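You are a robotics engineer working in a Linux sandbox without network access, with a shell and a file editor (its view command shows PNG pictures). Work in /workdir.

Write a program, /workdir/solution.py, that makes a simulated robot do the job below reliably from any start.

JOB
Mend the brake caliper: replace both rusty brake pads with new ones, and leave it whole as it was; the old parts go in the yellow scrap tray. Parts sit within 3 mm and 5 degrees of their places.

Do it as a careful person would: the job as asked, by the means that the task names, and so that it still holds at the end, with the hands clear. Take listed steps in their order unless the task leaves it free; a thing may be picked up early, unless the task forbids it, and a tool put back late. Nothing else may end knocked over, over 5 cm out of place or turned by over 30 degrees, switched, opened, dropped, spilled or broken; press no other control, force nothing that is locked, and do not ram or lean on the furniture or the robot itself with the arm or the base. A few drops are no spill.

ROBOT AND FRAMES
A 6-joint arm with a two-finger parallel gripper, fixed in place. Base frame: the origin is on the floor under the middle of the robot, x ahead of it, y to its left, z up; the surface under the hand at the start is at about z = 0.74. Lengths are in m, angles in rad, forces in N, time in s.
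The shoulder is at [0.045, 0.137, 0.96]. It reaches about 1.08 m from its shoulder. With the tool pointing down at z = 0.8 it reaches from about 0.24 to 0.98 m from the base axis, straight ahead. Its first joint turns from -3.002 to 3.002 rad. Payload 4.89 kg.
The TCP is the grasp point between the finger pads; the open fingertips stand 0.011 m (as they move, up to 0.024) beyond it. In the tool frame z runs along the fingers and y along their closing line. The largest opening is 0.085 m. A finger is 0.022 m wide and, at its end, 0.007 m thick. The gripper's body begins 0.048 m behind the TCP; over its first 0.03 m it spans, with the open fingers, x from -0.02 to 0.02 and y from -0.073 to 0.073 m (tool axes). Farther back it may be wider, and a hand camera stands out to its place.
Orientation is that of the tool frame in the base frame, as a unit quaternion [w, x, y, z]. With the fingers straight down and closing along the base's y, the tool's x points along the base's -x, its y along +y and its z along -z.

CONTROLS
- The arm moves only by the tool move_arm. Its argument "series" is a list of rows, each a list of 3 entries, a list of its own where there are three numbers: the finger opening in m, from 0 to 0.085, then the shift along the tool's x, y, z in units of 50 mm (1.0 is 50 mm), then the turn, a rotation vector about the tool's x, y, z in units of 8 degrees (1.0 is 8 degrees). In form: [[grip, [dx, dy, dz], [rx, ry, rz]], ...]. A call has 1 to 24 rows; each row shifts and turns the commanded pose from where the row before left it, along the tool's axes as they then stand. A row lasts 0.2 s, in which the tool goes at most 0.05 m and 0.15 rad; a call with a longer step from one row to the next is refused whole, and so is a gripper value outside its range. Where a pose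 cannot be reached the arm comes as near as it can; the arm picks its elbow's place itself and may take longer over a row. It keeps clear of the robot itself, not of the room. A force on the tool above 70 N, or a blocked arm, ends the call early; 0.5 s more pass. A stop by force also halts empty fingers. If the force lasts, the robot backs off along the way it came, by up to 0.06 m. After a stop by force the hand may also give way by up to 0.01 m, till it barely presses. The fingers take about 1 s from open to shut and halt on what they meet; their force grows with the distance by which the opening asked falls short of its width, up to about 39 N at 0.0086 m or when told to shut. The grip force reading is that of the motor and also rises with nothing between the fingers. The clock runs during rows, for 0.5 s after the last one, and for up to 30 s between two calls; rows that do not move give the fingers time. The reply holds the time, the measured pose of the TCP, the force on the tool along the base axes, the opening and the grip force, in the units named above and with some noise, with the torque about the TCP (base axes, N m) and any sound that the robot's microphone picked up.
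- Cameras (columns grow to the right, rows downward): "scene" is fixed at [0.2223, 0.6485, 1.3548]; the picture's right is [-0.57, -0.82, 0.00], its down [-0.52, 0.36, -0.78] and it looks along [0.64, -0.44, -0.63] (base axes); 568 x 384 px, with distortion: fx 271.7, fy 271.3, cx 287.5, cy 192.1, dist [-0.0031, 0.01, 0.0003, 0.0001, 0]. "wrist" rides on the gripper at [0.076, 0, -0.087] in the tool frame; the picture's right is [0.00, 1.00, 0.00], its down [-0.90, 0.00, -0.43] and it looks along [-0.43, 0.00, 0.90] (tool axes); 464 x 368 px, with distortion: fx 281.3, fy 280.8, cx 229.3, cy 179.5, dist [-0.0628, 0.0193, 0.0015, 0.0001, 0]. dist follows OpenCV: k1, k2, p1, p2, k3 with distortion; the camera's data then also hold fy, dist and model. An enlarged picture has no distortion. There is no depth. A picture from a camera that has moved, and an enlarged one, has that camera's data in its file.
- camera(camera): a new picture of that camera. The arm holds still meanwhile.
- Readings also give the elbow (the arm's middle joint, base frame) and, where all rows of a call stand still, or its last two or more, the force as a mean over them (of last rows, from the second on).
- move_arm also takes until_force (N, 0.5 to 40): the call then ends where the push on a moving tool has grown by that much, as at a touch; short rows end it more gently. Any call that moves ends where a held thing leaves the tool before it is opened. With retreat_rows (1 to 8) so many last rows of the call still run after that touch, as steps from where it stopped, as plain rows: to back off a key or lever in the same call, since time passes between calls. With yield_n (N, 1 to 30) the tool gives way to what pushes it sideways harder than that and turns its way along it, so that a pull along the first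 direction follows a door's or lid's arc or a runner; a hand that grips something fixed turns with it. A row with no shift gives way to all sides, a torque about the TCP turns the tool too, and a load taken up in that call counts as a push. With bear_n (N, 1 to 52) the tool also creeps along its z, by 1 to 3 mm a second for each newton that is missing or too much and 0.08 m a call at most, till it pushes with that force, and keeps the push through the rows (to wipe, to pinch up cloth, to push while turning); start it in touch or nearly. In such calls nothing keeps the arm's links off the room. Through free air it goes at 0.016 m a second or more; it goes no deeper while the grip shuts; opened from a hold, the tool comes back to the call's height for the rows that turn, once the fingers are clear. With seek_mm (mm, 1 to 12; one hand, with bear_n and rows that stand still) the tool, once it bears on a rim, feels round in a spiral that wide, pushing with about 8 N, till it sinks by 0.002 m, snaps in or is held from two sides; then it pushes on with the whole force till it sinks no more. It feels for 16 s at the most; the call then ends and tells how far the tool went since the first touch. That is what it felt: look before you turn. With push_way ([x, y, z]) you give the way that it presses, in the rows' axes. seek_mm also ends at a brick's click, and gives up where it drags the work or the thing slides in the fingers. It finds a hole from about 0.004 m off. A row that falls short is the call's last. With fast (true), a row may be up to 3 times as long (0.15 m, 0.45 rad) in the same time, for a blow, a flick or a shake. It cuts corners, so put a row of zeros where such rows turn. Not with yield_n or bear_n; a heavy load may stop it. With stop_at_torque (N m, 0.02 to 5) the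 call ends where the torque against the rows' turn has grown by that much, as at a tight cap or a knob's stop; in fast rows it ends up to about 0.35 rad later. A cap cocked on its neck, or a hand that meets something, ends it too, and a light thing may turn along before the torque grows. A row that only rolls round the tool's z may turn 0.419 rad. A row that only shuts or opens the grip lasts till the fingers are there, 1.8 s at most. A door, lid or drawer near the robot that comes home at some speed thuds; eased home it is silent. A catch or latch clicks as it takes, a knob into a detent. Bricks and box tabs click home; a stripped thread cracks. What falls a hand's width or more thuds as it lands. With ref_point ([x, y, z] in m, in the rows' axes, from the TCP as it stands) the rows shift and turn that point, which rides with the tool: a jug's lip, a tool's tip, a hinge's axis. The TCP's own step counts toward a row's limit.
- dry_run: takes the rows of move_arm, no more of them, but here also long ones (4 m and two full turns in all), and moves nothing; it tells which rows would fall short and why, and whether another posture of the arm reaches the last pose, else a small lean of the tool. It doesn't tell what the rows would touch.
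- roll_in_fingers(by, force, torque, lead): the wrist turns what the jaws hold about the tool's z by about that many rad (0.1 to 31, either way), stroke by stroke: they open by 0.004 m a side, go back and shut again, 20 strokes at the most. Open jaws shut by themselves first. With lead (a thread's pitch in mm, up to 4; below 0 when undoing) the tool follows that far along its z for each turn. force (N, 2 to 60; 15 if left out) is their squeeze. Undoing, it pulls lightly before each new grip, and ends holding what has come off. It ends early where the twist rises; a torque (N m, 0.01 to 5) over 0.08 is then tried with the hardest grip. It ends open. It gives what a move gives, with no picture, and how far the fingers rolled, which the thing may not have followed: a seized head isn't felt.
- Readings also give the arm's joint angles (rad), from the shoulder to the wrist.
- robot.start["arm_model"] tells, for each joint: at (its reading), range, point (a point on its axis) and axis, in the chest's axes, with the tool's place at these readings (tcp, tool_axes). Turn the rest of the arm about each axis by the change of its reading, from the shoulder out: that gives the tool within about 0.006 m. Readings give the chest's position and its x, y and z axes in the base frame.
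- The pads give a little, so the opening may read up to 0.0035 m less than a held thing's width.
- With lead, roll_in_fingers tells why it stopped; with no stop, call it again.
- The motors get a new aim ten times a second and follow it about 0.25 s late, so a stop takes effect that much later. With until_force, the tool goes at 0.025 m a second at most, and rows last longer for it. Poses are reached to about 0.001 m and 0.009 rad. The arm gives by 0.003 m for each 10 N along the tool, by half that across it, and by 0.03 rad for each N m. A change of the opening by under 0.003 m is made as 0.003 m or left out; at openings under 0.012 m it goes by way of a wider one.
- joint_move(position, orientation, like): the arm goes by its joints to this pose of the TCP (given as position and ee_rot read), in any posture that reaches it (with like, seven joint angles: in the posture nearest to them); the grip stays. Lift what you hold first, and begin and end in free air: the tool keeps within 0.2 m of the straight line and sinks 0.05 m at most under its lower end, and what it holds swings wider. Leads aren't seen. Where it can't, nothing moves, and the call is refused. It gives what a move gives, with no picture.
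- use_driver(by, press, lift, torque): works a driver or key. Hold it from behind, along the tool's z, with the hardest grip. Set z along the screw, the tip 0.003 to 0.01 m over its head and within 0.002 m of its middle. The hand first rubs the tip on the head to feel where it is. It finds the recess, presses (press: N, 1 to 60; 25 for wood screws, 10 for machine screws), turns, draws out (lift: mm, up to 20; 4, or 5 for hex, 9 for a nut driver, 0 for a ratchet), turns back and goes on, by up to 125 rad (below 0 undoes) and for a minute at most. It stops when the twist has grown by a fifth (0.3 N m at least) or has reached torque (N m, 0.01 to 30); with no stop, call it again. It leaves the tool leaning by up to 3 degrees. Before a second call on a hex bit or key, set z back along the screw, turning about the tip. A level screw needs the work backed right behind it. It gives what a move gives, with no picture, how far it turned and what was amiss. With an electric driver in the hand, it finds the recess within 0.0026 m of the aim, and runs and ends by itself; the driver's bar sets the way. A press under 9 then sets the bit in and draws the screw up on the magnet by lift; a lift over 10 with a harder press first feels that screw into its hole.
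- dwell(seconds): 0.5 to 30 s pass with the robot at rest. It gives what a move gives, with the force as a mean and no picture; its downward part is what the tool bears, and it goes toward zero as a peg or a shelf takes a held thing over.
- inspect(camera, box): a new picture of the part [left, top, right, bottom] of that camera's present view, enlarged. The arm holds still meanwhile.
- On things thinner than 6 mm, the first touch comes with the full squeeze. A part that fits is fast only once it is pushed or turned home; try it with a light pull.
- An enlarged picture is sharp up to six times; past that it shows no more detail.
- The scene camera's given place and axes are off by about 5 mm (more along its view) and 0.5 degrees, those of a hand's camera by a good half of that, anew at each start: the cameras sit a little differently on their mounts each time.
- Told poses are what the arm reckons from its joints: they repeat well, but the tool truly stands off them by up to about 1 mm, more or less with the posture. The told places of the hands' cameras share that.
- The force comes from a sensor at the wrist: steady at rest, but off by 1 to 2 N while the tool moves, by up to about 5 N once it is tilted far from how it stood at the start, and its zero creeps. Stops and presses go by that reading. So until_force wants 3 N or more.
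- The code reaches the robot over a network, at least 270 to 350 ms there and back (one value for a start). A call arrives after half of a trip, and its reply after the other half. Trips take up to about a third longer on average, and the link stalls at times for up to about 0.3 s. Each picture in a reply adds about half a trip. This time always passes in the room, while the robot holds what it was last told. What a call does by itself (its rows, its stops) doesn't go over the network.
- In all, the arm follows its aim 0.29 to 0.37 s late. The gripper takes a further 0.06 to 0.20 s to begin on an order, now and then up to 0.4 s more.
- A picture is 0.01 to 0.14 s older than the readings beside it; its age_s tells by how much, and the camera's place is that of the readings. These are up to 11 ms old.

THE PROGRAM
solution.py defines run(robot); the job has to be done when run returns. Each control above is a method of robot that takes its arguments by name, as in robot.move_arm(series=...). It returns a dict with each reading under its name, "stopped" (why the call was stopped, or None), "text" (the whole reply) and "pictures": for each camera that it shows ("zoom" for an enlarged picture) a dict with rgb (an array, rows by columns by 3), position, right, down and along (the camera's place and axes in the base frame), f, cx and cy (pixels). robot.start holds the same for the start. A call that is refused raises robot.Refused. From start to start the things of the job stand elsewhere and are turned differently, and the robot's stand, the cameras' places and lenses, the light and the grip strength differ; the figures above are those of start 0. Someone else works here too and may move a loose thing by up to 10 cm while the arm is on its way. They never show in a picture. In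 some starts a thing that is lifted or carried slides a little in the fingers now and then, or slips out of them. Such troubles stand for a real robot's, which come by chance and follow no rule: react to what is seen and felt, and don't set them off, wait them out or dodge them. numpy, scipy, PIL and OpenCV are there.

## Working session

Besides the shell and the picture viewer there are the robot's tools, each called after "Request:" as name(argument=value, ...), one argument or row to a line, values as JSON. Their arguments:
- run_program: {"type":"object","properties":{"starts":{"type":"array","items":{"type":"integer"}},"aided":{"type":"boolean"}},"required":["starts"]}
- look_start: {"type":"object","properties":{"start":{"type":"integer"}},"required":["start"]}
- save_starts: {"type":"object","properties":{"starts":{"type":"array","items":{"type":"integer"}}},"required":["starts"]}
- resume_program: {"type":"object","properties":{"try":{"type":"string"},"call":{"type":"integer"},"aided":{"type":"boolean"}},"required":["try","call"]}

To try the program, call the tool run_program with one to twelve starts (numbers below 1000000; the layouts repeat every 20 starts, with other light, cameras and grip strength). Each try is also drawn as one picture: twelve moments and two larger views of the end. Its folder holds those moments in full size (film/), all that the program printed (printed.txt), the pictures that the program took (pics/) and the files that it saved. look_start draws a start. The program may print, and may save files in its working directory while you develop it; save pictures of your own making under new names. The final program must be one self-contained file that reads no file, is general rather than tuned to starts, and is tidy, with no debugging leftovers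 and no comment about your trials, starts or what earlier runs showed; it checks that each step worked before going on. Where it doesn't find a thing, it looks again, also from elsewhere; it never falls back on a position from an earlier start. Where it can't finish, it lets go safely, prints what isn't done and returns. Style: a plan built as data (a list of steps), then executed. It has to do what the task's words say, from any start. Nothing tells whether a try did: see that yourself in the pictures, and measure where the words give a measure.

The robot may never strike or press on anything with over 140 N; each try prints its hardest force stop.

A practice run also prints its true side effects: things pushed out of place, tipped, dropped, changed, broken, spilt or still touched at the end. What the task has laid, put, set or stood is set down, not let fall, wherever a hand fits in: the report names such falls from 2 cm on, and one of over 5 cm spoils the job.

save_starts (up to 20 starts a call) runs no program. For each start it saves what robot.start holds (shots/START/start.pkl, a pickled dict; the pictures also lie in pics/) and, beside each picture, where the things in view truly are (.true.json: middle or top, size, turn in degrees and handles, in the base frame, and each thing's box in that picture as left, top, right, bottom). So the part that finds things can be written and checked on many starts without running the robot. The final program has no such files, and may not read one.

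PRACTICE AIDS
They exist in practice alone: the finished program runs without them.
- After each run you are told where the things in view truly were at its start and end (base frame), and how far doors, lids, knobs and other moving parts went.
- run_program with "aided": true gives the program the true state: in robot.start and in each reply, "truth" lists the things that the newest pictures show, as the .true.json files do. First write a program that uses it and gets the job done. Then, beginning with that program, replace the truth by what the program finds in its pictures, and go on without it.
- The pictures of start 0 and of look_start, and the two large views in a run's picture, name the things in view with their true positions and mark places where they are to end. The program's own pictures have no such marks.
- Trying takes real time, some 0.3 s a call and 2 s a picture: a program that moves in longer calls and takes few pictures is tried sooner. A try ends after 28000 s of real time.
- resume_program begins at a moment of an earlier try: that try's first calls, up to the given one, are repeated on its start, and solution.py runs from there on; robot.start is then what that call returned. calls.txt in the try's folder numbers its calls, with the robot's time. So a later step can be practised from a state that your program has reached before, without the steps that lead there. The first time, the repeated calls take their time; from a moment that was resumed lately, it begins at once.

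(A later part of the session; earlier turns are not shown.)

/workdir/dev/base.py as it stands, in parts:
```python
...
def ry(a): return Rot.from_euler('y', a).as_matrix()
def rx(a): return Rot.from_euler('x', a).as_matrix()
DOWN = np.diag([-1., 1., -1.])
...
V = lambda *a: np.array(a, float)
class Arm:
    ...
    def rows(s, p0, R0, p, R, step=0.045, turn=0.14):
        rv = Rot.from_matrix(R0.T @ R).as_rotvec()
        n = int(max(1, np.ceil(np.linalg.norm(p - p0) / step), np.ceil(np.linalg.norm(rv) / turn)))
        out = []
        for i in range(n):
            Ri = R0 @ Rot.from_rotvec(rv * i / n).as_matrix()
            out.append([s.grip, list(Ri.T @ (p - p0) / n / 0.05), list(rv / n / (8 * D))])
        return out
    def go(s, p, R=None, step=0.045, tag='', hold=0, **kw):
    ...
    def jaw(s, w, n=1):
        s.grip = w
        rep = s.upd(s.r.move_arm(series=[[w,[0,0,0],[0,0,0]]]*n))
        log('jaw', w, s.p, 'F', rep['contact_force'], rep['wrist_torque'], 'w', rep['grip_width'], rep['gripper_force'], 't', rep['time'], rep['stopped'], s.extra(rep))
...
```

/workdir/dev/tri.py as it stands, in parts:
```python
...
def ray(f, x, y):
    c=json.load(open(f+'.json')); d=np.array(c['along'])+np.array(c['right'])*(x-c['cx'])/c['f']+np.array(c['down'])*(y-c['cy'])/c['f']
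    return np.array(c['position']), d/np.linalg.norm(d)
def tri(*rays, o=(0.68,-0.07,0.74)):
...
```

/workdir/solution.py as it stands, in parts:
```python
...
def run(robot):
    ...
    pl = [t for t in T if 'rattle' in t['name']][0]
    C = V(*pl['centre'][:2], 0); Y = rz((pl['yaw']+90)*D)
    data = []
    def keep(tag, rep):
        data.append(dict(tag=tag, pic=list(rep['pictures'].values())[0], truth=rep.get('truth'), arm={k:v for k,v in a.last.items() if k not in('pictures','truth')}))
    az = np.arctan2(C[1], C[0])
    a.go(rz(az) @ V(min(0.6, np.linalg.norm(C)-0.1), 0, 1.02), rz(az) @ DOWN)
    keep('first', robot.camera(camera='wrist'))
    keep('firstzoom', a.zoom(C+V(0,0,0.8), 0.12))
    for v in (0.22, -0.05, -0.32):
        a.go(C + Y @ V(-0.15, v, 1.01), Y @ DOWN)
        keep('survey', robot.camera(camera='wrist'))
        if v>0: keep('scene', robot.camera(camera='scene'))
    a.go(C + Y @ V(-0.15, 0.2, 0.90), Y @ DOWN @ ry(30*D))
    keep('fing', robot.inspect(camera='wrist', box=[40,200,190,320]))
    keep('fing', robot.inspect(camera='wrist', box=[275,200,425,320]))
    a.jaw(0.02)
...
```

```bash
mkdir -p /workdir/src && cd /workdir && cat > src/10_geometry.py <<'EOF'
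"""Replace both brake pads of the caliper.

Things are found by fitting edge models of them to the pictures, and are taken and set down
with grasps that are checked against everything that was found. The job itself is the list PLAN
at the end of the file. Shapes are given in mm; all else is in m, rad and N.
"""
import itertools
from functools import cached_property, lru_cache

import cv2
import numpy as np
from scipy.spatial import ConvexHull
from scipy.spatial.transform import Rotation

MM = 0.001
DEG = np.pi / 180
BENCH_Z = 0.74
X, Y, Z = np.eye(3)


class Setback(Exception):
    """A step did not work out, and may be tried again."""


# ---------------------------------------------------------------- poses (4 x 4 matrices)

def pose(position=(0, 0, 0), rotation=np.eye(3)):
    result = np.eye(4)
    result[:3, :3], result[:3, 3] = rotation, position
    return result


def shift(x=0.0, y=0.0, z=0.0):
    return pose((x, y, z))


def turn(axis, angle):
    return pose(rotation=Rotation.from_rotvec(np.multiply(axis, angle)).as_matrix())


def inverse(frame):
    return pose(-frame[:3, :3].T @ frame[:3, 3], frame[:3, :3].T)


def apply(frame, points):
    return np.asarray(points) @ frame[:3, :3].T + frame[:3, 3]


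def nudged(frame, change):
    """The pose shifted by change[:3] and turned about its own origin by change[3:]."""
    return pose(frame[:3, 3] + change[:3], Rotation.from_rotvec(change[3:]).as_matrix() @ frame[:3, :3])


def difference(frame, reference):
    """The change that nudges the reference onto the pose."""
    spin = Rotation.from_matrix(frame[:3, :3] @ reference[:3, :3].T).as_rotvec()
    return np.r_[frame[:3, 3] - reference[:3, 3], spin]


def apart(frame, reference):
    """Distance and angle between two poses."""
    change = difference(frame, reference)
    return np.linalg.norm(change[:3]), np.linalg.norm(change[3:])


def near(frame, reference, distance, angle):
    gap, twist = apart(frame, reference)
    return gap <= distance and twist <= angle


def unit(vectors):
    return vectors / np.maximum(np.linalg.norm(vectors, axis=-1, keepdims=True), 1e-12)


def heading(vector):
    return np.arctan2(vector[1], vector[0])


def wrapped(angle):
    return (angle + np.pi) % (2 * np.pi) - np.pi


def angle_between(a, b):
    return np.arccos(np.clip(a @ b, -1, 1))


def sphere_directions(count):
    index = np.arange(count) + 0.5
    height, around = 1 - 2 * index / count, np.pi * (1 + 5 ** 0.5) * index
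    radius = np.sqrt(1 - height ** 2)
    return np.c_[radius * np.cos(around), radius * np.sin(around), height]


# ---------------------------------------------------------------- models

ANY, RED, RUST, YELLOW, BLUE, GREY, DARK, STEEL = range(8)
DIRECTIONS = sphere_directions(240)


class Solid:
    """A convex piece of a shape, spanned by corners in mm; `drawn` if its edges show in pictures."""

    def __init__(self, corners, colour=ANY, drawn=True):
        self.hull = ConvexHull(np.asarray(corners, float) * MM)
        self.corners = self.hull.points[self.hull.vertices]
        self.planes = np.unique(self.hull.equations.round(7) + 0.0, axis=0)
        self.middle = (self.corners.min(0) + self.corners.max(0)) / 2
        self.radius = np.linalg.norm(self.corners - self.middle, axis=1).max()
        self.colour, self.drawn = colour, drawn

    def edges(self):
        """Each edge as its two ends and the normals of its two faces."""
        hull = self.hull
        for face, neighbours in enumerate(hull.neighbors):
            for opposite, other in enumerate(neighbours):
                first, second = hull.equations[face, :3], hull.equations[other, :3]
                if face < other and first @ second < 0.99999:
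                    yield (*hull.points[np.delete(hull.simplices[face], opposite)], first, second)

    def distance(self, points):
        """A lower bound of the distance to each point; negative inside."""
        return (points @ self.planes[:, :3].T + self.planes[:, 3]).max(-1)

    def hides(self, eye, points, swell):
        """Which points are hidden from the eye by the solid, grown by `swell`."""
        outside = self.planes[:, :3] @ eye + self.planes[:, 3] - swell
        slope = (points - eye) @ self.planes[:, :3].T
        slope[np.abs(slope) < 1e-12] = 1e-12
        crossing = -outside / slope
        enter = np.where(slope < 0, crossing, 0).max(1)
        leave = np.where(slope > 0, crossing, 1).min(1)
        return np.maximum(enter, 0) < np.minimum(leave, 1)


class Shape:
    """Convex solids, and lines on their faces, sampled along the edges every `spacing` mm."""

    def __init__(self, solids, spacing, lines=()):
        self.solids = solids
        self.corners = np.vstack([solid.corners for solid in solids])
        self.middle = (self.corners.min(0) + self.corners.max(0)) / 2
        self.radius = np.linalg.norm(self.corners - self.middle, axis=1).max()
        edges = [(*edge, solid.drawn) for solid in solids for edge in solid.edges()]
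        for path, normal in lines:
            path = np.asarray(path, float) * MM
            edges += [(a, b, normal, normal, True) for a, b in zip(path, path[1:])]
        start, end, first, second, drawn = (np.array(column) for column in zip(*edges))
        counts = np.maximum(1, np.linalg.norm(end - start, axis=1) / (spacing * MM) + 0.5).astype(int)
        owner = np.repeat(np.arange(len(counts)), counts)
        share = np.concatenate([(np.arange(count) + 0.5) / count for count in counts])
        points = start[owner] + (end - start)[owner] * share[:, None]
        depth = self.distance(points)
        self.skin = np.vstack([self.corners, points[depth > -MM]])
        keep = drawn[owner] & (depth > -0.05 * MM)
        owner = owner[keep]
        self.points, self.tangents = points[keep], unit(end - start)[owner]
        self.lengths = (np.linalg.norm(end - start, axis=1) / counts)[owner] / (spacing * MM)
        self.normals = np.stack([first[owner], second[owner]])
        bend = (self.normals[0] * self.normals[1]).sum(1)
        self.rounded = (bend > np.cos(25 * DEG)) & (bend < 0.999999)

    def distance(self, points):
        return np.min([solid.distance(points) for solid in self.solids], axis=0)

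    def hides(self, eye, points, swell):
        return np.any([solid.hides(eye, points, swell) for solid in self.solids], axis=0)

    def edges_seen(self, eye):
        """Indices of the edge samples that show from the eye."""
        facing = ((eye - self.points) * self.normals).sum(-1) > 0
        index = np.flatnonzero(np.where(self.rounded, facing[0] != facing[1], facing.any(0)))
        return index[~self.hides(eye, self.points[index], -0.05 * MM)]

    @cached_property
    def surface(self):
        """Points spread evenly over the faces, with their normals and colours."""
        rng = np.random.default_rng(0)
        triangles = np.vstack([solid.hull.points[solid.hull.simplices] for solid in self.solids])
        normals = np.vstack([solid.hull.equations[:, :3] for solid in self.solids])
        colours = np.concatenate([[solid.colour] * len(solid.hull.simplices) for solid in self.solids])
        area = np.linalg.norm(np.cross(*(triangles[:, 1:] - triangles[:, :1]).swapaxes(0, 1)), axis=1)
        face = rng.choice(len(area), 1500, p=area / area.sum())
        points = (triangles[face] * rng.dirichlet([1, 1, 1], len(face))[:, :, None]).sum(1)
        keep = self.distance(points + 0.1 * MM * normals[face]) > 0
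        return points[keep], normals[face][keep], colours[face][keep]

    def surface_seen(self, eye):
        """Indices of the surface points that show from the eye, and how squarely each does."""
        points, normals, _ = self.surface
        facing = (unit(eye - points) * normals).sum(1)
        index = np.flatnonzero(facing > 0)
        index = index[~self.hides(eye, points[index], -0.05 * MM)]
        return index, facing[index]

    @cached_property
    def aspects(self):
        """For each of DIRECTIONS, some edge samples and surface points that show from there."""
        def spread(index, weights, count):
            return index[np.searchsorted(np.cumsum(weights), (np.arange(count) + 0.5) / count * weights.sum())]

        edges, faces = [], []
        for direction in DIRECTIONS:
            eye = self.middle + direction * 6 * self.radius
            index = self.edges_seen(eye)
            across = np.linalg.norm(np.cross(self.tangents[index], direction), axis=1)
            edges.append(spread(index, self.lengths[index] * across, 60))
            faces.append(spread(*self.surface_seen(eye), 30))
        return np.array(edges), np.array(faces)


def gap_between(shape, frame, other, other_frame, enough=0.03):
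    """The clearance between two shapes at their poses, up to `enough`."""
    relative = inverse(other_frame) @ frame
    gap = enough
    for mine, theirs, into in ((shape, other, relative), (other, shape, inverse(relative))):
        middle = apply(into, mine.middle)
        close = [solid for solid in theirs.solids if solid.distance(middle) < mine.radius + enough]
        if not close:
            return gap
        points = apply(into, mine.skin)
        low, high = theirs.corners.min(0) - enough, theirs.corners.max(0) + enough
        points = points[((points > low) & (points < high)).all(1)]
        if len(points):
            gap = min(gap, *(solid.distance(points).min() for solid in close))
    return gap


def box(xs, ys, zs, colour=ANY, drawn=True):
    return Solid(list(itertools.product(xs, ys, zs)), colour, drawn)


def on_plane(outline, axis, level):
    return np.insert(np.asarray(outline, float), axis, level, axis=1)


def prism(outline, axis, levels, colour=ANY, drawn=True):
    """An outline in the two other coordinates, drawn out along an axis."""
    return Solid(np.vstack([on_plane(outline, axis, level) for level in levels]), colour, drawn)


def ring(a, b, radius, count=16, phase=0.0):
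    angles = phase + np.linspace(0, 2 * np.pi, count + 1)
    return np.c_[a + radius * np.cos(angles), b + radius * np.sin(angles)]


def mirrored(outline):
    return [(side * a, b) for a, b in outline for side in (-1, 1)]


def both(extent):
    return -extent, extent


EOF
cat > src/20_shapes.py <<'EOF'
def caliper_shape():
    """Origin on the bench under its middle; x runs along the pins from head to tip."""
    solids = [box(both(75), both(90), (0, 6), DARK), box(both(10), both(32.5), (36, 64), STEEL)]
    lines = []
    for s in (-1, 1):
        solids += [
            prism(mirrored([(50, 76), (70, 60), (70, 22), (56, 6)]), 0, (s * 28, s * 47), RED),
            prism([(s * 39, 73), (s * 52, 73), (s * 69, 58), (s * 69, 6), (s * 39, 6)], 0, both(28), RED),
            box(both(20.5), (s * 32.5, s * 39), (36, 72), STEEL)]
        for t in (-1, 1):
            solids += [
                box((s * 34.5, s * 43), (t * 15.3, t * 32.7), (70, 95.5), RED),
                prism(ring(t * 24, 47, 21, 24), 0, (s * 46, s * 56), RED),
                prism(ring(t * 58, 48, 5.8, 6, 30 * DEG), 0, (s * 46, s * 54), STEEL, False),
                prism(ring(s * 63, t * 78, 5.8, 6), 2, (5, 10), STEEL, False)]
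    solids += [box(both(28), both(39), (6, 36), DARK, False),
               prism(ring(38, -62, 5, 6), 2, (62, 88), STEEL, False)]
    return Shape(solids, 3, lines)


def pad_shape(lining, colour):
    """Origin in the middle of the backing; z points to the edge with the holes, y to the lining."""
    outline = mirrored([(34.5, 30), (37.5, 27), (37.5, -27), (34.5, -30)])
    solids = [prism(outline, 1, both(2.5), colour)]
    solids += [box((s * 0.8, s * 31), (2.5, 2.5 + lining), (-28.5, 12), GREY) for s in (-1, 1)]
    lines = [(on_plane(ring(s * 24, 21, 4.3, 12), 1, t * 2.5), t * Y) for s in (-1, 1) for t in (-1, 1)]
    return Shape(solids, 2, lines)


def pin_shape():
    """Origin in the middle of the head; x points to the tip, and two flats face along y."""
    point = np.vstack([on_plane(ring(0, 0, 2.75), 0, 93), on_plane(ring(0, 0, 0.8), 0, 99)])
    return Shape([prism(ring(0, 0, 7.5, 6, 30 * DEG), 0, both(7), YELLOW),
                  prism(ring(0, 0, 2.75), 0, (6, 93), YELLOW), Solid(point, YELLOW)], 2)


def plate_shape():
    """Origin under the middle of its top sheet; x runs along the knob, z points up."""
    solids = [box(both(31), both(14), (0, 1.5), STEEL), box(both(12), both(6), (1, 15.5), STEEL)]
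    for s in (-1, 1):
        solids += [box(both(20.5), (s * 14.3, s * 15.8), (-15, 0.5), STEEL),
                   box(both(20.5), (s * 14.3, s * 31), (-15, -13.5), STEEL)]
    return Shape(solids, 2)


def tray_shape():
    """Origin on the bench under its middle; y runs along its length."""
    solids = [box(both(78), both(98), (0, 4), YELLOW, False)]
    for s in (-1, 1):
        solids += [box((s * 76, s * 80), both(100), (0, 30)), box(both(80), (s * 96, s * 100), (0, 30))]
    return Shape(solids, 6)


def stand_shape():
    """Origin on the bench under its middle; y runs along its two rails."""
    return Shape([box((-30, -3), both(105), (0, 24), GREY), box((15, 30), both(105), (0, 24), GREY),
                  box(both(29), both(104), (0, 4), GREY, False)], 6)


def leaflet_shape():
    """Origin on the bench under the middle of its front edge; it leans back along x."""
    def on_face(across, up, proud=0.0):
        return across * Y + up * slope + proud * normal

    slope, normal = unit(np.array([140.0, 0, 265])), unit(np.array([-265.0, 0, 140]))
    sheet = [on_face(*corner) for corner in itertools.product(both(210), (0, 300), (0, -3))]
    lines = [([on_face(across, 8), on_face(across, 268)], normal) for across in (-67, 67)]
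    lines += [([on_face(-202, up), on_face(202, up)], normal) for up in (138, 268)]
    return Shape([Solid(sheet, ANY), box((10, 193), both(200), (0, 2), GREY, False)], 8, lines)


def fingertip(opening):
    """How far the fingertips stand beyond the TCP; they swing on parallel links."""
    return np.sqrt(0.0575 ** 2 - (opening / 2 - 0.0056) ** 2) - 0.033


@lru_cache(maxsize=None)
def hand_shape(opening):
    """The gripper, its camera and the wrist, in the tool frame."""
    face, tip = opening / 2 / MM, fingertip(opening) / MM
    swing = np.arctan2(37, 44) - np.arctan2(face - 5.6, tip + 33)
    elbow = (30.6 + 31.7 * np.cos(swing - 0.12), -83.5 + 31.7 * np.sin(swing - 0.12))
    outline = mirrored([*ring(4.65, tip - 6.35, 6.35, 16)[:5], (11, tip - 37.5)])
    solids = [box(both(20), both(40), (-80, -60), DARK, False),
              prism(ring(0, 0, 45, 8, 22.5 * DEG), 2, (-190, -78), DARK, False),
              prism(ring(0, 0, 60, 8), 2, (-305, -190), DARK, False)]
    for side in (-1, 1):
        def link(width, *joints):
            corners = np.vstack([ring(y, z, 6.5, 6) for y, z in joints]) * (side, 1)
            return prism(corners, 0, both(width), DARK, False)

        solids += [prism(outline, 1, (side * face, side * (face + 1.4)), DARK),
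                   prism(outline, 1, (side * (face + 1.4), side * (face + 6.7)), GREY, False),
                   box(both(7.5), (side * (face + 6), side * (face + 14)), (tip - 45, tip - 11), DARK, False),
                   link(13.5, (face + 9, tip - 42), (face + 25.6, tip - 51)),
                   link(19.5, (face + 7.6, tip - 44.5), (13.2, -77.5)),
                   link(13.5, (face + 25.6, tip - 51), elbow, (30.6, -83.5))]
    return Shape(solids, 4)


CALIPER, PIN, PLATE = caliper_shape(), pin_shape(), plate_shape()
NEW_PAD, OLD_PAD = pad_shape(10, BLUE), pad_shape(2.5, RUST)
TRAY, STAND, LEAFLET = tray_shape(), stand_shape(), leaflet_shape()

PLATE_SEAT = shift(z=0.096)
PIN_SEATS = {'left': shift(-0.05, 0.024, 0.087), 'right': shift(-0.05, -0.024, 0.087)}
PAD_SEATS = {'near': shift(-0.0245, 0, 0.066) @ turn(Z, -90 * DEG),
             'far': shift(0.0245, 0, 0.066) @ turn(Z, 90 * DEG)}


EOF
cat > src/30_vision.py <<'EOF'
# ---------------------------------------------------------------- pictures

class Lens:
    """What is learnt about a camera: its colour cast, and how it truly sits against its told place."""

    def __init__(self):
        self.gain = np.ones(3)
        self.correction = np.eye(4)

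    def balance(self, pictures):
        pixels = np.vstack([picture['rgb'][::4, ::4].reshape(-1, 3) for picture in pictures]).astype(float)
        top = pixels.max(1)
        plain = pixels[(top > 60) & (top < 240) & (pixels.min(1) > 0.65 * top)]
        if len(plain) > 100:
            self.gain = 1 / np.median(plain / plain.mean(1, keepdims=True), axis=0)


def told_pose(picture):
    axes = np.c_[picture['right'], picture['down'], picture['along']]
    return pose(picture['position'], Rotation.from_matrix(axes).as_matrix())


class View:
    """An undistorted picture with its camera; `hand` is the gripper's shape and pose in it."""

    def __init__(self, picture, lens, hand=None):
        self.lens, self.hand, self.told = lens, hand, told_pose(picture)
        self.focal = np.array([picture['f'], picture.get('fy', picture['f'])])
        self.centre = np.array([picture['cx'], picture['cy']])
        rgb = np.ascontiguousarray(picture['rgb'])
        if picture.get('dist') is not None:
            matrix = np.array([[self.focal[0], 0, self.centre[0]], [0, self.focal[1], self.centre[1]], Z])
            maps = cv2.initUndistortRectifyMap(matrix, np.array(picture['dist'], float), None, matrix,
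                                               rgb.shape[1::-1], cv2.CV_32FC1)
            rgb = cv2.remap(rgb, *maps, cv2.INTER_CUBIC, borderMode=cv2.BORDER_REPLICATE)
        self.image = cv2.GaussianBlur(rgb.astype(np.float32), (0, 0), 0.7)
        self.size = np.array(rgb.shape[1::-1])

    @property
    def pose(self):
        return self.told @ self.lens.correction

    def pixels(self, points):
        """Where points in the camera's frame show."""
        return points[..., :2] / np.maximum(points[..., 2:], 0.01) * self.focal + self.centre

    def project(self, points):
        return self.pixels(apply(inverse(self.pose), points))

    def contains(self, pixels, border=3):
        return ((pixels > border) & (pixels < self.size - 1 - border)).all(-1)

    def rays(self, pixels):
        slopes = (np.asarray(pixels, float) - self.centre) / self.focal
        return unit(np.concatenate([slopes, np.ones_like(slopes[..., :1])], -1) @ self.pose[:3, :3].T)

    def on_level(self, pixels, height):
        rays, eye = self.rays(pixels), self.pose[:3, 3]
        return eye + rays * (height - eye[2]) / np.minimum(rays[..., 2:], -1e-3)

    def hidden(self, points, screens, swell=0.4 * MM):
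        """Which points lie behind the hand or one of the screens (shapes with poses)."""
        result = np.zeros(len(points), bool)
        eye = self.pose[:3, 3]
        rays = unit(points - eye)
        for shape, frame in screens:
            miss = np.linalg.norm(np.cross(rays, apply(frame, shape.middle) - eye), axis=1)
            index = np.flatnonzero(~result & (miss < shape.radius))
            if len(index):
                back = inverse(frame)
                toward = points[index] - 2 * MM * rays[index]
                result[index] = shape.hides(apply(back, eye), apply(back, toward), swell)
        return result

    def screens(self, others):
        return list(others) + ([self.hand] if self.hand else [])

    @cached_property
    def colours(self):
        """A mask for each colour of the models."""
        hue, saturation, value = cv2.split(cv2.cvtColor(self.image * self.lens.gain.astype(np.float32),
                                                        cv2.COLOR_RGB2HSV))
        vivid = (saturation > 0.3) & (saturation * value > 12)
        return np.stack([np.ones_like(vivid), vivid & ((hue > 335) | (hue < 11)),
                         vivid & (hue >= 11) & (hue < 35), vivid & (hue >= 35) & (hue < 70),
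                         vivid & (hue > 200) & (hue < 245) & (saturation > 0.36),
                         ~vivid, ~vivid & (value < 95), ~vivid & (value > 45)])

    @cached_property
    def edge_distances(self):
        """For each of eight edge directions, how many pixels it is to the next edge like that."""
        smooth = cv2.GaussianBlur(16 * np.sqrt(self.image + 8), (0, 0), 0.8)
        across, down = cv2.Sobel(smooth, cv2.CV_32F, 1, 0), cv2.Sobel(smooth, cv2.CV_32F, 0, 1)
        channel = (across ** 2 + down ** 2).argmax(2)[..., None]
        across, down = (np.take_along_axis(slope, channel, 2)[..., 0] for slope in (across, down))
        edges = cv2.Canny(np.int16(4 * across), np.int16(4 * down), 45, 90, L2gradient=True) > 0
        sector = np.arctan2(down, across) * 8 / np.pi
        alike = [edges & (np.abs((sector - k + 4) % 8 - 4) < 1) for k in range(8)]
        return np.stack([cv2.distanceTransform(np.uint8(~mask), cv2.DIST_L2, 3) for mask in alike]).clip(0, 999)

    def edge_offsets(self, pixels, normals, reach):
        """How far along each normal the likeliest edge lies, and how strong that edge is."""
        steps = np.arange(-np.ceil(reach) - 1, np.ceil(reach) + 1.1, 0.5)
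        profile = 0
        for aside in (-1.5, 0, 1.5):
            line = (pixels + aside * normals[:, ::-1] * (1, -1))[:, None] + steps[:, None] * normals[:, None]
            profile += cv2.remap(self.image, line.astype(np.float32), None, cv2.INTER_CUBIC,
                                 borderMode=cv2.BORDER_REPLICATE) / 3
        slope = np.sqrt(((profile[:, 2:] - profile[:, :-2]) ** 2).mean(2))
        before, here, after = slope[:, :-2], slope[:, 1:-1], slope[:, 2:]
        merit = np.sqrt(here) * np.exp(-(steps[2:-2] / reach) ** 2) * ((here >= before) & (here > after) & (here > 1.5))
        at = np.arange(len(pixels)), merit.argmax(1)
        bend = np.minimum(before[at] - 2 * here[at] + after[at], -1e-6)
        offsets = steps[2:-2][at[1]] + 0.25 * np.clip((before[at] - after[at]) / bend, -1, 1)
        return offsets, here[at] * (merit[at] > 0)

    def blobs(self, colour, height, smallest, largest, join=5):
        """The patches of a colour, as points on a level, that cover an area between the given ones."""
        mask = np.uint8(self.colours[colour])
        joined = cv2.morphologyEx(mask, cv2.MORPH_CLOSE, np.ones((join, join), np.uint8))
        _, _, stats, middles = cv2.connectedComponentsWithStats(joined)
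        points = self.on_level(middles[1:], height)
        depth = apply(inverse(self.pose), points)[:, 2]
        areas = stats[1:, cv2.CC_STAT_AREA] * (depth / self.focal[0]) ** 2
        return [points[k] for k in np.argsort(-areas) if smallest < areas[k] < largest]


# ---------------------------------------------------------------- fitting models to pictures

class EdgeMatch:
    """The edges of a shape in a view, each sample paired with an edge of the picture nearby."""

    def __init__(self, view, shape, frame, screens, reach):
        relative = inverse(view.pose) @ frame
        index = shape.edges_seen(inverse(relative)[:3, 3])
        self.whole = shape.lengths[index].sum()
        index = index[view.contains(view.pixels(apply(relative, shape.points[index])))]
        self.index = index = index[~view.hidden(apply(frame, shape.points[index]), screens)]
        points = apply(relative, shape.points[index])
        self.pixels = view.pixels(points)
        along = view.pixels(points + 0.1 * MM * shape.tangents[index] @ relative[:3, :3].T) - self.pixels
        normals = unit(along)[:, ::-1] * (1, -1)
        scale = view.focal[0] / max(np.median(points[:, 2]), 0.05) if len(index) else 1.0
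        self.noise = np.hypot(0.45, 0.15 * MM * scale)
        self.reach = max(2.5, reach * scale)
        self.offsets, strength = view.edge_offsets(self.pixels, normals, self.reach) if len(index) else np.zeros((2, 0))
        self.shares = shape.lengths[index] * np.minimum(1, np.linalg.norm(along, axis=1) / (0.1 * MM * scale))
        self.clarity = np.minimum(1, strength / 5)
        slope = normals * view.focal / points[:, 2:]
        slope = np.c_[slope, -(slope * points[:, :2]).sum(1) / points[:, 2]]
        in_room = slope @ view.pose[:3, :3].T
        self.by_pose = np.c_[in_room, np.cross(shape.points[index] @ frame[:3, :3].T, in_room)]
        self.by_lens = -np.c_[slope, np.cross(points, slope)]

    @property
    def weights(self):
        width = max(self.noise, self.reach / 3)
        return 0.2 * self.shares * self.clarity / (1 + (self.offsets / width) ** 2) ** 2 / width ** 2

    @property
    def found(self):
        """How much of the edges in view is there in the picture."""
        return (self.shares * np.minimum(1, 2 * self.clarity) * np.exp(-0.5 * (self.offsets / (2 * self.noise)) ** 2)).sum()


FREE = np.array([0.02, 0.02, 0.02, 0.3, 0.3, 0.3])
UPRIGHT = np.array([0.02, 0.02, 0.001, 0.002, 0.002, 0.3])


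def refine(shape, start, views, screens=(), slack=FREE, reaches=(3, 2, 2, 1.2, 1.2, 0.8, 0.8)):
    """The pose near `start` that best lays the shape's edges on those of the views."""
    frame = start
    for reach in reaches:
        stiffness, pull = np.diag(slack ** -2.0), -difference(frame, start) / slack ** 2
        for view in views:
            match = EdgeMatch(view, shape, frame, view.screens(screens), reach * MM)
            weighted = match.by_pose.T * match.weights
            stiffness, pull = stiffness + weighted @ match.by_pose, pull + weighted @ match.offsets
        frame = nudged(frame, np.linalg.solve(stiffness, pull))
    return frame


def calibrate(lens, finger_views, shape=None, frame=np.eye(4), views=(), screens=()):
    """Fit the hand camera's mount to the fingers, and with it the pose of a shape seen from several sides."""
    start = frame
    slack = np.r_[UPRIGHT * (1, 1, 3, 1, 1, 1), [0.003] * 3, [0.3 * DEG] * 3]
    for reach in (2.5, 2, 1.5, 1.2, 1, 0.8, 0.6, 0.6):
        stiffness = np.diag(slack ** -2.0)
        pull = -np.r_[difference(frame, start), difference(lens.correction, np.eye(4))] / slack ** 2
        matches = [(EdgeMatch(view, *view.hand, (), reach * MM / 2), 0) for view in finger_views]
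        matches += [(EdgeMatch(view, shape, frame, view.screens(screens), reach * MM), 1) for view in views]
        for match, moves in matches:
            slopes = np.c_[match.by_pose * moves, match.by_lens]
            weighted = slopes.T * match.weights * (0.3 if moves else 10)
            stiffness, pull = stiffness + weighted @ slopes, pull + weighted @ match.offsets
        step = np.linalg.solve(stiffness, pull)
        frame, lens.correction = nudged(frame, step[:6]), lens.correction @ nudged(np.eye(4), step[6:])
    return frame


EOF
cat > dev/build.sh <<'EOF'
cd /workdir; cat src/*.py > dev/lib.py
EOF
cat > dev/util.py <<'EOF'
import sys, os, json, pickle, time
os.system('sh /workdir/dev/build.sh')
sys.path.insert(0,'/workdir/dev')
from lib import *
import lib
from PIL import Image
np.set_printoptions(precision=2, suppress=True, linewidth=200)
S12=[0,1,4,5,6,10,11,12,13,16,18,19]
def tool_of(a):
    q=a['ee_rot']; return pose(a['position'], Rotation.from_quat(list(q[1:])+[q[0]]).as_matrix())
def load_pic(f):
    p=json.load(open(f+'.json')); p['rgb']=np.array(Image.open(f+'.png').convert('RGB')); return p
def load(s):
    d=pickle.load(open(f'/workdir/runs/006_start{s}/data.pkl','rb'))
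    w=[e for e in d if e['tag']!='scene']
    ms=[inverse(tool_of(e['arm']))@told_pose(e['pic']) for e in w]
    mount=nudged(ms[0], np.median([difference(m,ms[0]) for m in ms],0))
    lens=Lens(); lens.balance([e['pic'] for e in d if e['tag']=='first']); lens.mount=mount
    out={}
    for e in w:
        out.setdefault(e['tag'],[]).append(View(e['pic'],lens,(hand_shape(e['arm']['grip_width']), told_pose(e['pic'])@inverse(mount))))
    sl=Lens(); e=[e for e in d if e['tag']=='scene'][0]; sl.balance([e['pic']]); out['scene']=[View(e['pic'],sl)]
    T={}
    for e in d:
        for t in e['truth'] or []:
            if 'centre' in t and t not in T.setdefault(t['name'],[]): T[t['name']].append(t)
    pl=T['anti-rattle plate'][0]
    C=shift(*pl['centre'][:2],0.74)@turn(Z,(pl['yaw']+90)*DEG)
    return out,lens,C,T
def fitted(C):
    return [(PLATE,C@PLATE_SEAT)]+[(PIN,C@s) for s in PIN_SEATS.values()]+[(OLD_PAD,C@s) for s in PAD_SEATS.values()]
def draw(view, things, sc=2, gamma=0.75, hand=True):
    im=cv2.resize(np.uint8(255*(view.image.clip(0,255)/255)**gamma),None,fx=sc,fy=sc,interpolation=cv2.INTER_CUBIC)
    for k,(sh,fr) in enumerate(things):
        scr=[t for j,t in enumerate(things) if j!=k]
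        m=EdgeMatch(view,sh,fr,view.screens(scr) if hand else scr,0.001)
        for p,o,c in zip(m.pixels,m.offsets,m.clarity):
            q=(p+0.5)*sc-0.5
            cv2.circle(im,(int(q[0]*16),int(q[1]*16)),16,(0,255,0) if c>0 and abs(o)<2*m.noise else (255,0,255),-1,cv2.LINE_AA,4)
    return im
def mont(ims, cols, f='/workdir/a.png'):
    W=max(i.shape[1] for i in ims);H=max(i.shape[0] for i in ims)
    M=np.zeros((H*((len(ims)+cols-1)//cols),W*cols,3),np.uint8)
    for k,i in enumerate(ims): M[k//cols*H:k//cols*H+i.shape[0],k%cols*W:k%cols*W+i.shape[1]]=i
    Image.fromarray(M).save(f)
def dmm(a,b=np.eye(4)):
    return difference(a,b)*np.r_[[1000]*3,[1/DEG]*3]
EOF
cat > dev/t1.py <<'EOF'
from util import *
for s in S12:
    v,lens,C,T=load(s)
    F=C
    for i in range(3): F=calibrate(lens,[],CALIPER,F,v['cal'],fitted(F))
    print(s,dmm(inverse(C)@F),dmm(lens.correction))
    if s==12:
        mont([draw(w,[(CALIPER,F)]+fitted(F)) for w in v['cal'][1:3]]+[draw(w,[w.hand],hand=False) for w in v['fing'][::2]],2)
EOF
cd dev; time python3 t1.py
```

```text
0 [ 0.15 -0.28  0.19 -0.05  0.04 -0.12] [-1.25  0.19  3.89  0.02  0.05 -0.08]
1 [-0.29  0.24  0.35  0.14 -0.02  0.19] [ 0.54  1.22 -0.13 -0.01 -0.24 -0.06]
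4 [-0.35  0.67  1.1   0.01 -0.04  0.03] [-0.33 -0.09 -0.84  0.06 -0.04 -0.07]
5 [-0.45 -0.21  0.67  0.03  0.09  0.1 ] [-0.56 -0.33  2.82 -0.11 -0.08 -0.13]
6 [ 0.39 -0.3  -0.19 -0.07 -0.02  0.08] [ 0.39 -0.19  3.37  0.08  0.02  0.03]
10 [-0.49  0.96  0.8   0.01  0.02  0.37] [-1.21  0.22  0.03  0.06  0.16  0.01]
11 [-0.4   0.14 -0.48  0.04  0.09 -0.11] [ 0.75 -0.82 -2.21  0.    0.06  0.09]
12 [-0.08  0.15 -1.22  0.03  0.04 -0.14] [ 1.29  1.41  1.2   0.01  0.04 -0.02]
13 [-0.12  0.26 -1.54  0.11  0.04 -0.01] [ 0.62  0.35 -3.46 -0.04 -0.09 -0.02]
16 [-0.03 -0.41  0.62  0.02 -0.02  0.36] [-0.45  0.38 -1.82  0.02 -0.11 -0.08]
18 [-0.24  0.13 -1.17  0.02 -0.01  0.05] [ 0.91 -1.34  0.52 -0.07 -0.04  0.01]
19 [-0.05 -0.69  0.34  0.07 -0.06 -0.42] [ 0.55 -0.59  0.94  0.15 -0.1   0.  ]
real	0m30.497s
user	0m30.620s
sys	0m0.190s
```

View /workdir/a.png

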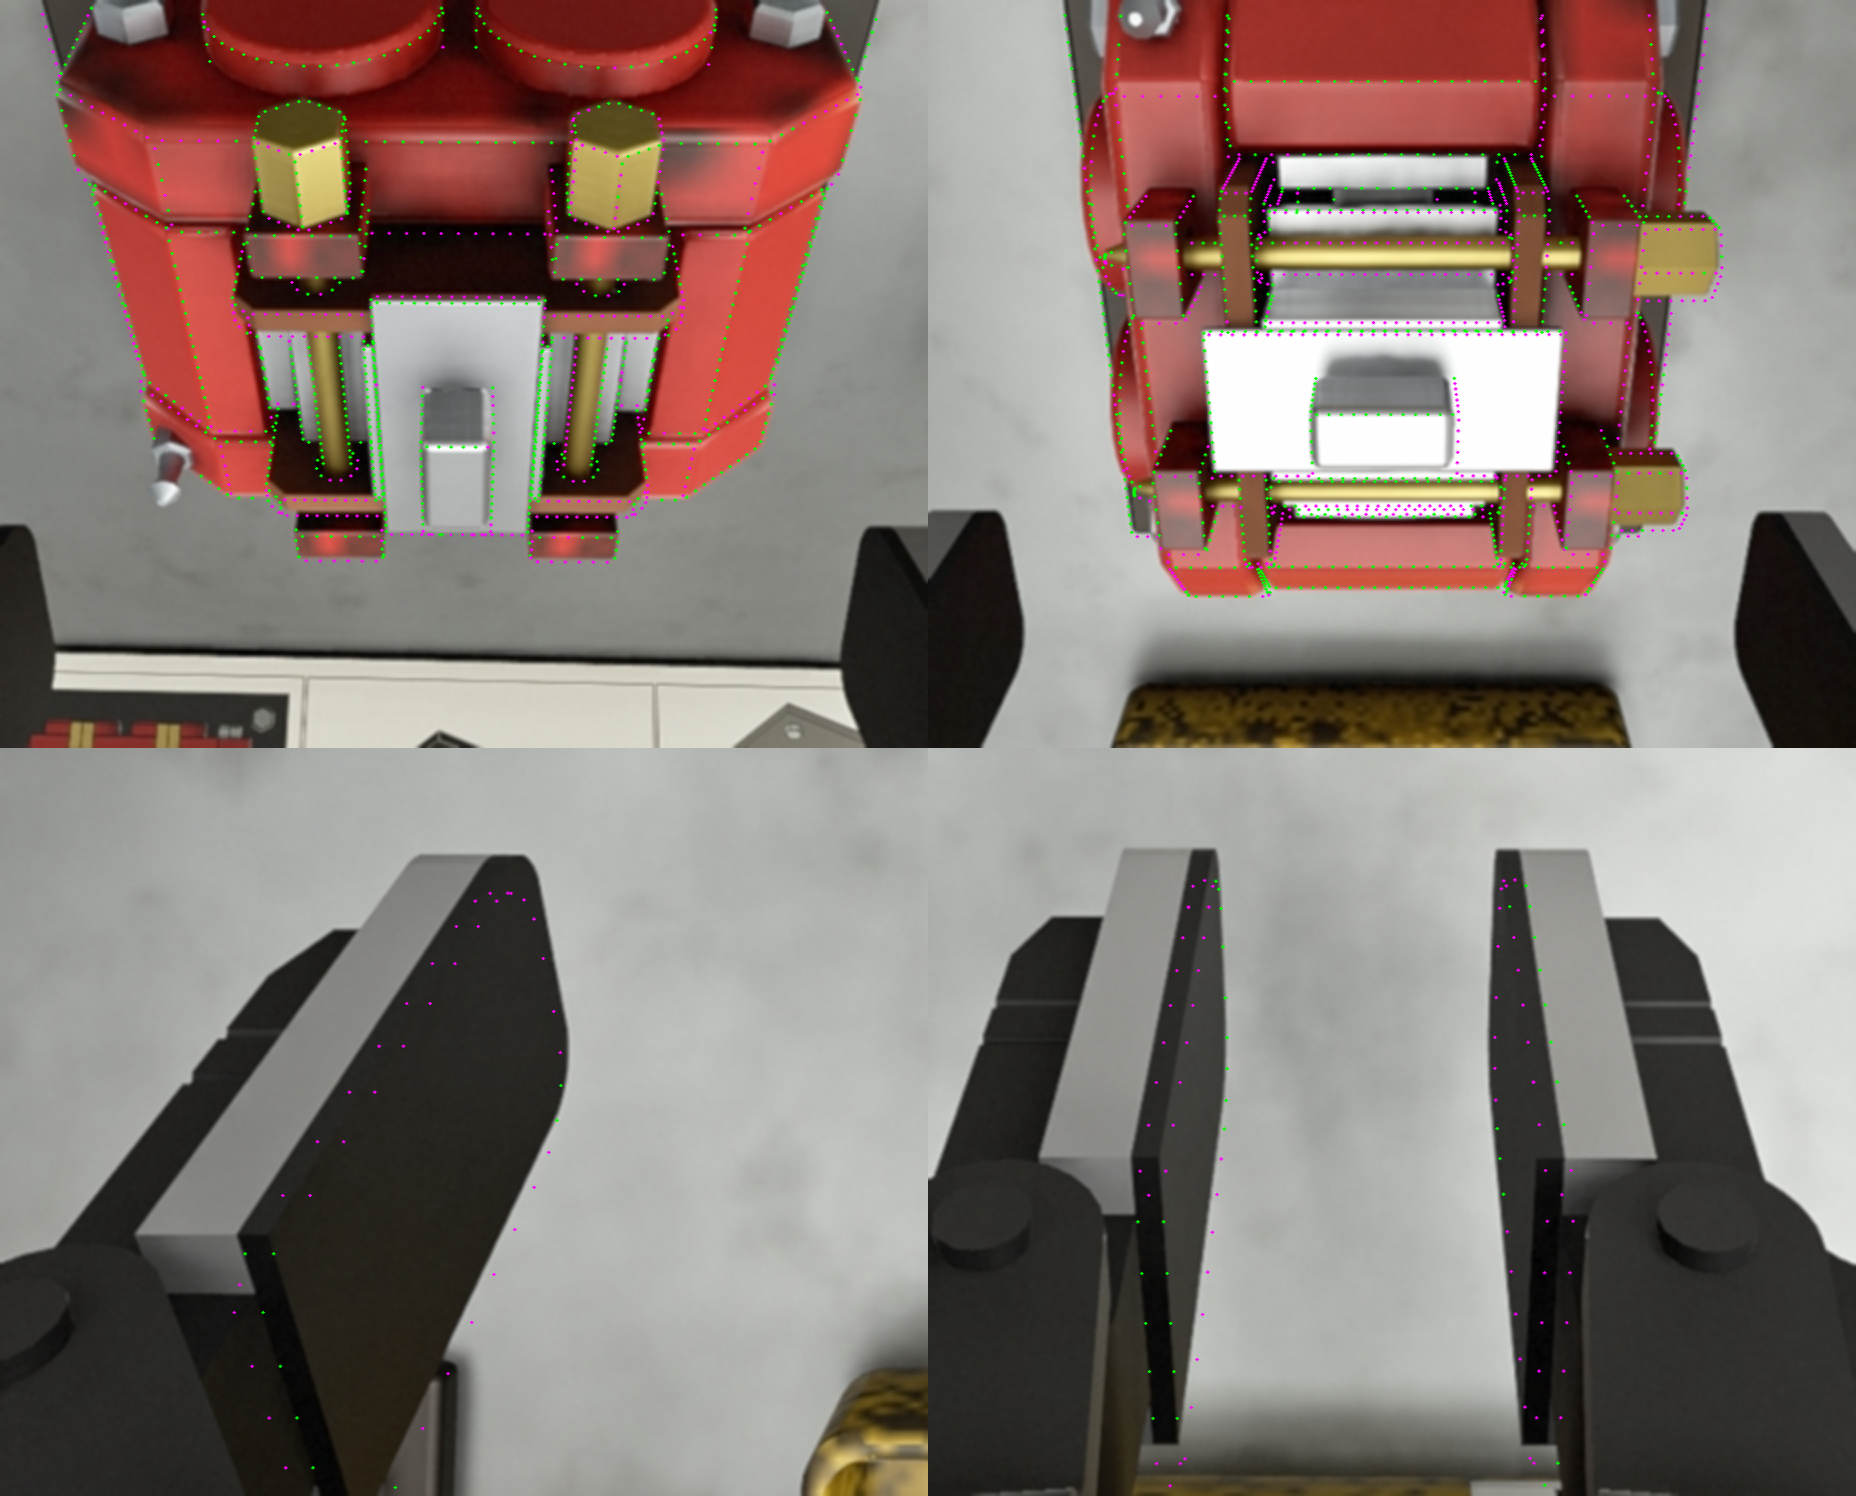

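```bash
cd /workdir; cat dev/base.py > solution.py; cat >> solution.py <<'EOF'
def run(robot):
    a = Arm(robot)
    for w, R in ((0.085, DOWN), (0.075, DOWN), (0.05, DOWN), (0.02, DOWN), (0.0, DOWN), (0.075, DOWN@ry(45*D)), (0.075, DOWN@ry(-45*D)), (0.02, DOWN@rx(45*D))):
        a.grip = w
        a.go(V(0.55, 0.36, 0.80), R, hold=5)
        a.go(V(0.55, 0.36, 0.745), R, step=0.003, until_force=3, tag='touch')
        a.jaw(w,3)
        a.go(a.p-V(0,0,0.002), R, hold=4, tag='press')
        a.go(V(0.55, 0.36, 0.80), R)
EOF
cat > dev/t2.py <<'EOF'
from util import *
def planes_fit(items, sym=(0,1), reach=0.001, minw=3):
    # items: (view, shape, frame, screens)
    keys={}; rows=[]
    for view,sh,fr,scr,off in items:
        m=EdgeMatch(view,sh,fr,scr,reach)
        g=m.by_pose[:,:3]@fr[:3,:3]
        for k,i in enumerate(m.index):
            n1,n2=sh.normals[:,i]; p=sh.points[i]
            if n1@n2>0.9: continue
            A=np.linalg.inv(np.array([n1,n2,sh.tangents[i]]))
            r=[]
            for j,n in enumerate((n1,n2)):
                nn=n.copy(); pp=p.copy()
                for ax in sym:
                    if pp[ax]<0: nn[ax]*=-1; pp[ax]*=-1
                key=tuple(np.round(nn,2)+0.0)+(round(float(nn@(pp-off))*1000,1),)
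                r.append((keys.setdefault(key,len(keys)), g[k]@A[:,j]/1000))
            rows.append((r,m.offsets[k],m.weights[k]))
    H=np.eye(len(keys))/1.0**2*3; b=np.zeros(len(keys))
    for r,o,w in rows:
        for i,a in r:
            b[i]+=w*a*o
            for j,c in r: H[i,j]+=w*a*c
    x=np.linalg.solve(H,b); sd=np.sqrt(np.diag(np.linalg.inv(H)))
    print('; '.join(f"{tuple(float(a) for a in k[:3])} {k[3]}->{k[3]+x[i]:.2f}".replace('.0,',',').replace('.0)',')') for k,i in sorted(keys.items()) if sd[i]<0.2))
if __name__=='__main__':
    items=[];cal={}
    for s in S12:
        v,lens,C,T=load(s)
        F=C
        for i in range(2): F=calibrate(lens,[],CALIPER,F,v['cal'],fitted(F))
        cal[s]=(F,lens.correction)
        items+=[(w,CALIPER,F,w.screens(fitted(F)),0) for w in v['cal']+v['firstzoom']+v['pad']]
        o=[]
        for vs in (v['fing'][:2],v['fing'][2:]):
            sh,fr=vs[0].hand
            g=refine(sh,fr@shift(z=0.003),[type(w).__new__(type(w)) if 0 else w for w in vs if not setattr(w,'screens',lambda o:[])],slack=np.array([.01,.01,.01,1e-4,1e-4,1e-4]),reaches=(1,1,.7,.7,.5,.5,.5))
            o.append(dmm(inverse(fr)@g)[:3])
        print(s,*o,[dmm(inverse(fr)@refine(sh,fr,v['cal'],[(CALIPER,F)]+[t for t in fitted(F) if t[0] is not sh],reaches=(1,1,.7,.7,.7)))[:3].round(1).tolist() for sh,fr in fitted(F)])
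    pickle.dump(cal,open('cal.pkl','wb'))
    planes_fit(items)
EOF
cd dev; python3 t2.py
```

```text
0 [0.41 0.28 2.45] [0.94 0.48 0.31] [[0.1, -0.0, -0.1], [0.0, 0.1, -0.3], [-0.0, -0.0, -0.3], [0.1, -0.3, -0.6], [-0.1, -0.3, -0.4]]
1 [-0.13 -0.32  3.34] [1.01 0.04 2.52] [[0.1, -0.2, -0.3], [0.0, -0.2, 0.1], [0.1, -0.1, -0.2], [-0.0, -0.5, 0.1], [0.1, 0.2, -0.8]]
4 [-0.26  0.44  2.72] [-0.72 -0.23  1.08] [[0.4, -0.0, 0.1], [0.1, -0.1, -0.1], [0.2, -0.1, -0.3], [-0.2, -0.6, 0.5], [0.2, 0.2, -0.3]]
5 [ 0.17 -0.17  1.64] [ 1.97 -0.12 -2.11] [[-0.0, -0.0, -0.2], [-0.1, 0.1, -1.0], [-0.1, -0.1, -1.0], [0.0, -0.1, -1.1], [-0.1, -0.0, -1.2]]
6 [0.25 0.13 2.29] [ 1.11  0.11 -0.35] [[0.1, -0.0, -0.1], [-0.1, -0.0, -0.4], [0.0, -0.4, -0.4], [0.1, 0.0, -0.6], [-0.1, -0.1, -0.5]]
10 [-0.68  0.08  3.15] [-0.63  0.76  1.33] [[0.1, 0.1, 0.0], [0.2, 0.4, -0.6], [0.3, 0.3, 0.7], [0.1, -0.6, 0.1], [-0.2, 0.0, -1.0]]
11 [0.   0.11 2.15] [1.   0.2  1.18] [[-0.0, 0.2, -0.2], [0.0, 0.1, -1.1], [0.0, -0.1, -0.6], [-0.0, -0.2, -0.3], [-0.2, 0.0, -0.7]]
12 [-0.   -0.31  2.77] [-2.67 -0.25  6.18] [[-0.2, -0.1, -0.4], [-0.1, -0.0, -0.6], [0.0, -0.1, -0.4], [0.0, 0.2, 0.0], [-0.1, -0.3, 0.1]]
13 [-0.15 -0.18  3.34] [1.69 0.03 1.79] [[-0.2, -0.1, 0.2], [0.1, -0.1, -0.2], [0.1, -0.2, 0.5], [0.1, 0.4, -0.4], [-0.3, 0.4, -0.0]]
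16 [0.64 0.11 2.99] [ 1.75  0.   -0.17] [[-0.1, 0.0, -0.4], [-0.3, -0.1, -0.1], [-0.3, -0.0, -0.1], [0.1, 0.1, -0.6], [-0.2, -0.5, -0.6]]
18 [ 0.25 -0.07  2.62] [-0.39 -0.01  2.58] [[-0.1, -0.2, 0.6], [-0.0, 0.2, -0.1], [0.2, -0.1, -0.9], [0.5, -0.1, 1.4], [-0.2, 0.1, 0.8]]
19 [-0.04  0.5   2.34] [-0.92 -0.02  0.89] [[0.3, -0.0, -0.1], [0.0, -0.2, 1.1], [0.2, 0.1, 0.9], [-0.2, -0.0, 0.2], [0.1, 0.2, 0.5]]
(-1, 0, 0) -34.5->-34.46; (-1, 0, 0) -28.0->-27.99; (0, -1, 0) -39.0->-38.95; (0, -1, 0) -32.5->-32.46; (0, -1, 0) -15.3->-15.28; (0, -0.99, 0.13) 3.2->3.22; (0, -0.92, 0.38) 16.6->16.61; (0, -0.79, 0.61) 30.4->30.39; (0, -0.61, 0.79) 43.5->43.49; (0, -0.38, 0.92) 55.1->55.16; (0, -0.13, 0.99) 64.3->64.36; (0, 0, -1) 0.0->-0.03; (0, 0, 1) 6.0->5.90; (0, 0, 1) 73.0->73.15; (0, 0, 1) 76.0->75.96; (0, 0, 1) 95.5->95.47; (0, 0.13, 0.99) 70.6->70.64; (0, 0.38, 0.92) 73.4->73.46; (0, 0.61, 0.79) 72.7->72.70; (0, 0.62, 0.78) 90.6->90.62; (0, 0.66, 0.75) 89.1->89.22; (0, 0.79, 0.61) 68.5->68.53; (0, 0.92, 0.38) 61.0->61.04; (0, 0.99, 0.13) 50.7->50.70; (0, 1, 0) 32.7->32.73; (0, 1, 0) 39.0->39.01; (0, 1, 0) 69.0->68.99; (0, 1, 0) 70.0->70.01; (0, 1, 0) 90.0->89.93; (1, 0, 0) 20.5->20.50; (1, 0, 0) 28.0->27.97; (1, 0, 0) 43.0->42.98; (1, 0, 0) 47.0->47.00; (1, 0, 0) 56.0->56.06; (1, 0, 0) 75.0->74.98
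```

Request:
run_program(
  starts=[0],
  aided=true,
)

```text
start 0: the program ran to its end; ended at 95 s after 40 calls; force stops 0; side effects: none; picture: runs/007_start0/film.png
truly, at the start (base frame, m): new brake pad middle [0.503, -0.372, 0.769], turned 151.0 degrees; new brake pad middle [0.524, -0.156, 0.769], turned -60.0 degrees; anti-rattle plate middle [0.68, -0.07, 0.837], turned -90.0 degrees; retaining pin middle [0.676, -0.046, 0.827], turned -90.0 degrees; retaining pin middle [0.676, -0.094, 0.827], turned -90.0 degrees; rusty brake pad middle [0.657, -0.07, 0.806], turned -90.0 degrees; rusty brake pad middle [0.703, -0.07, 0.806], turned 90.0 degrees; yellow scrap tray top [0.685, 0.18, 0.744], turned -90.0 degrees; yellow scrap tray middle [0.685, 0.18, 0.755], turned -90.0 degrees
truly, at the end (base frame, m): new brake pad middle [0.503, -0.372, 0.769], turned 151.0 degrees; new brake pad middle [0.524, -0.156, 0.769], turned -60.0 degrees; anti-rattle plate middle [0.68, -0.07, 0.837], turned -90.0 degrees; retaining pin middle [0.676, -0.046, 0.827], turned -90.0 degrees; retaining pin middle [0.676, -0.094, 0.827], turned -90.0 degrees; rusty brake pad middle [0.657, -0.07, 0.806], turned -90.0 degrees; rusty brake pad middle [0.703, -0.07, 0.806], turned 90.0 degrees; yellow scrap tray top [0.685, 0.18, 0.744], turned -90.0 degrees; yellow scrap tray middle [0.685, 0.18, 0.755], turned -90.0 degrees
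```

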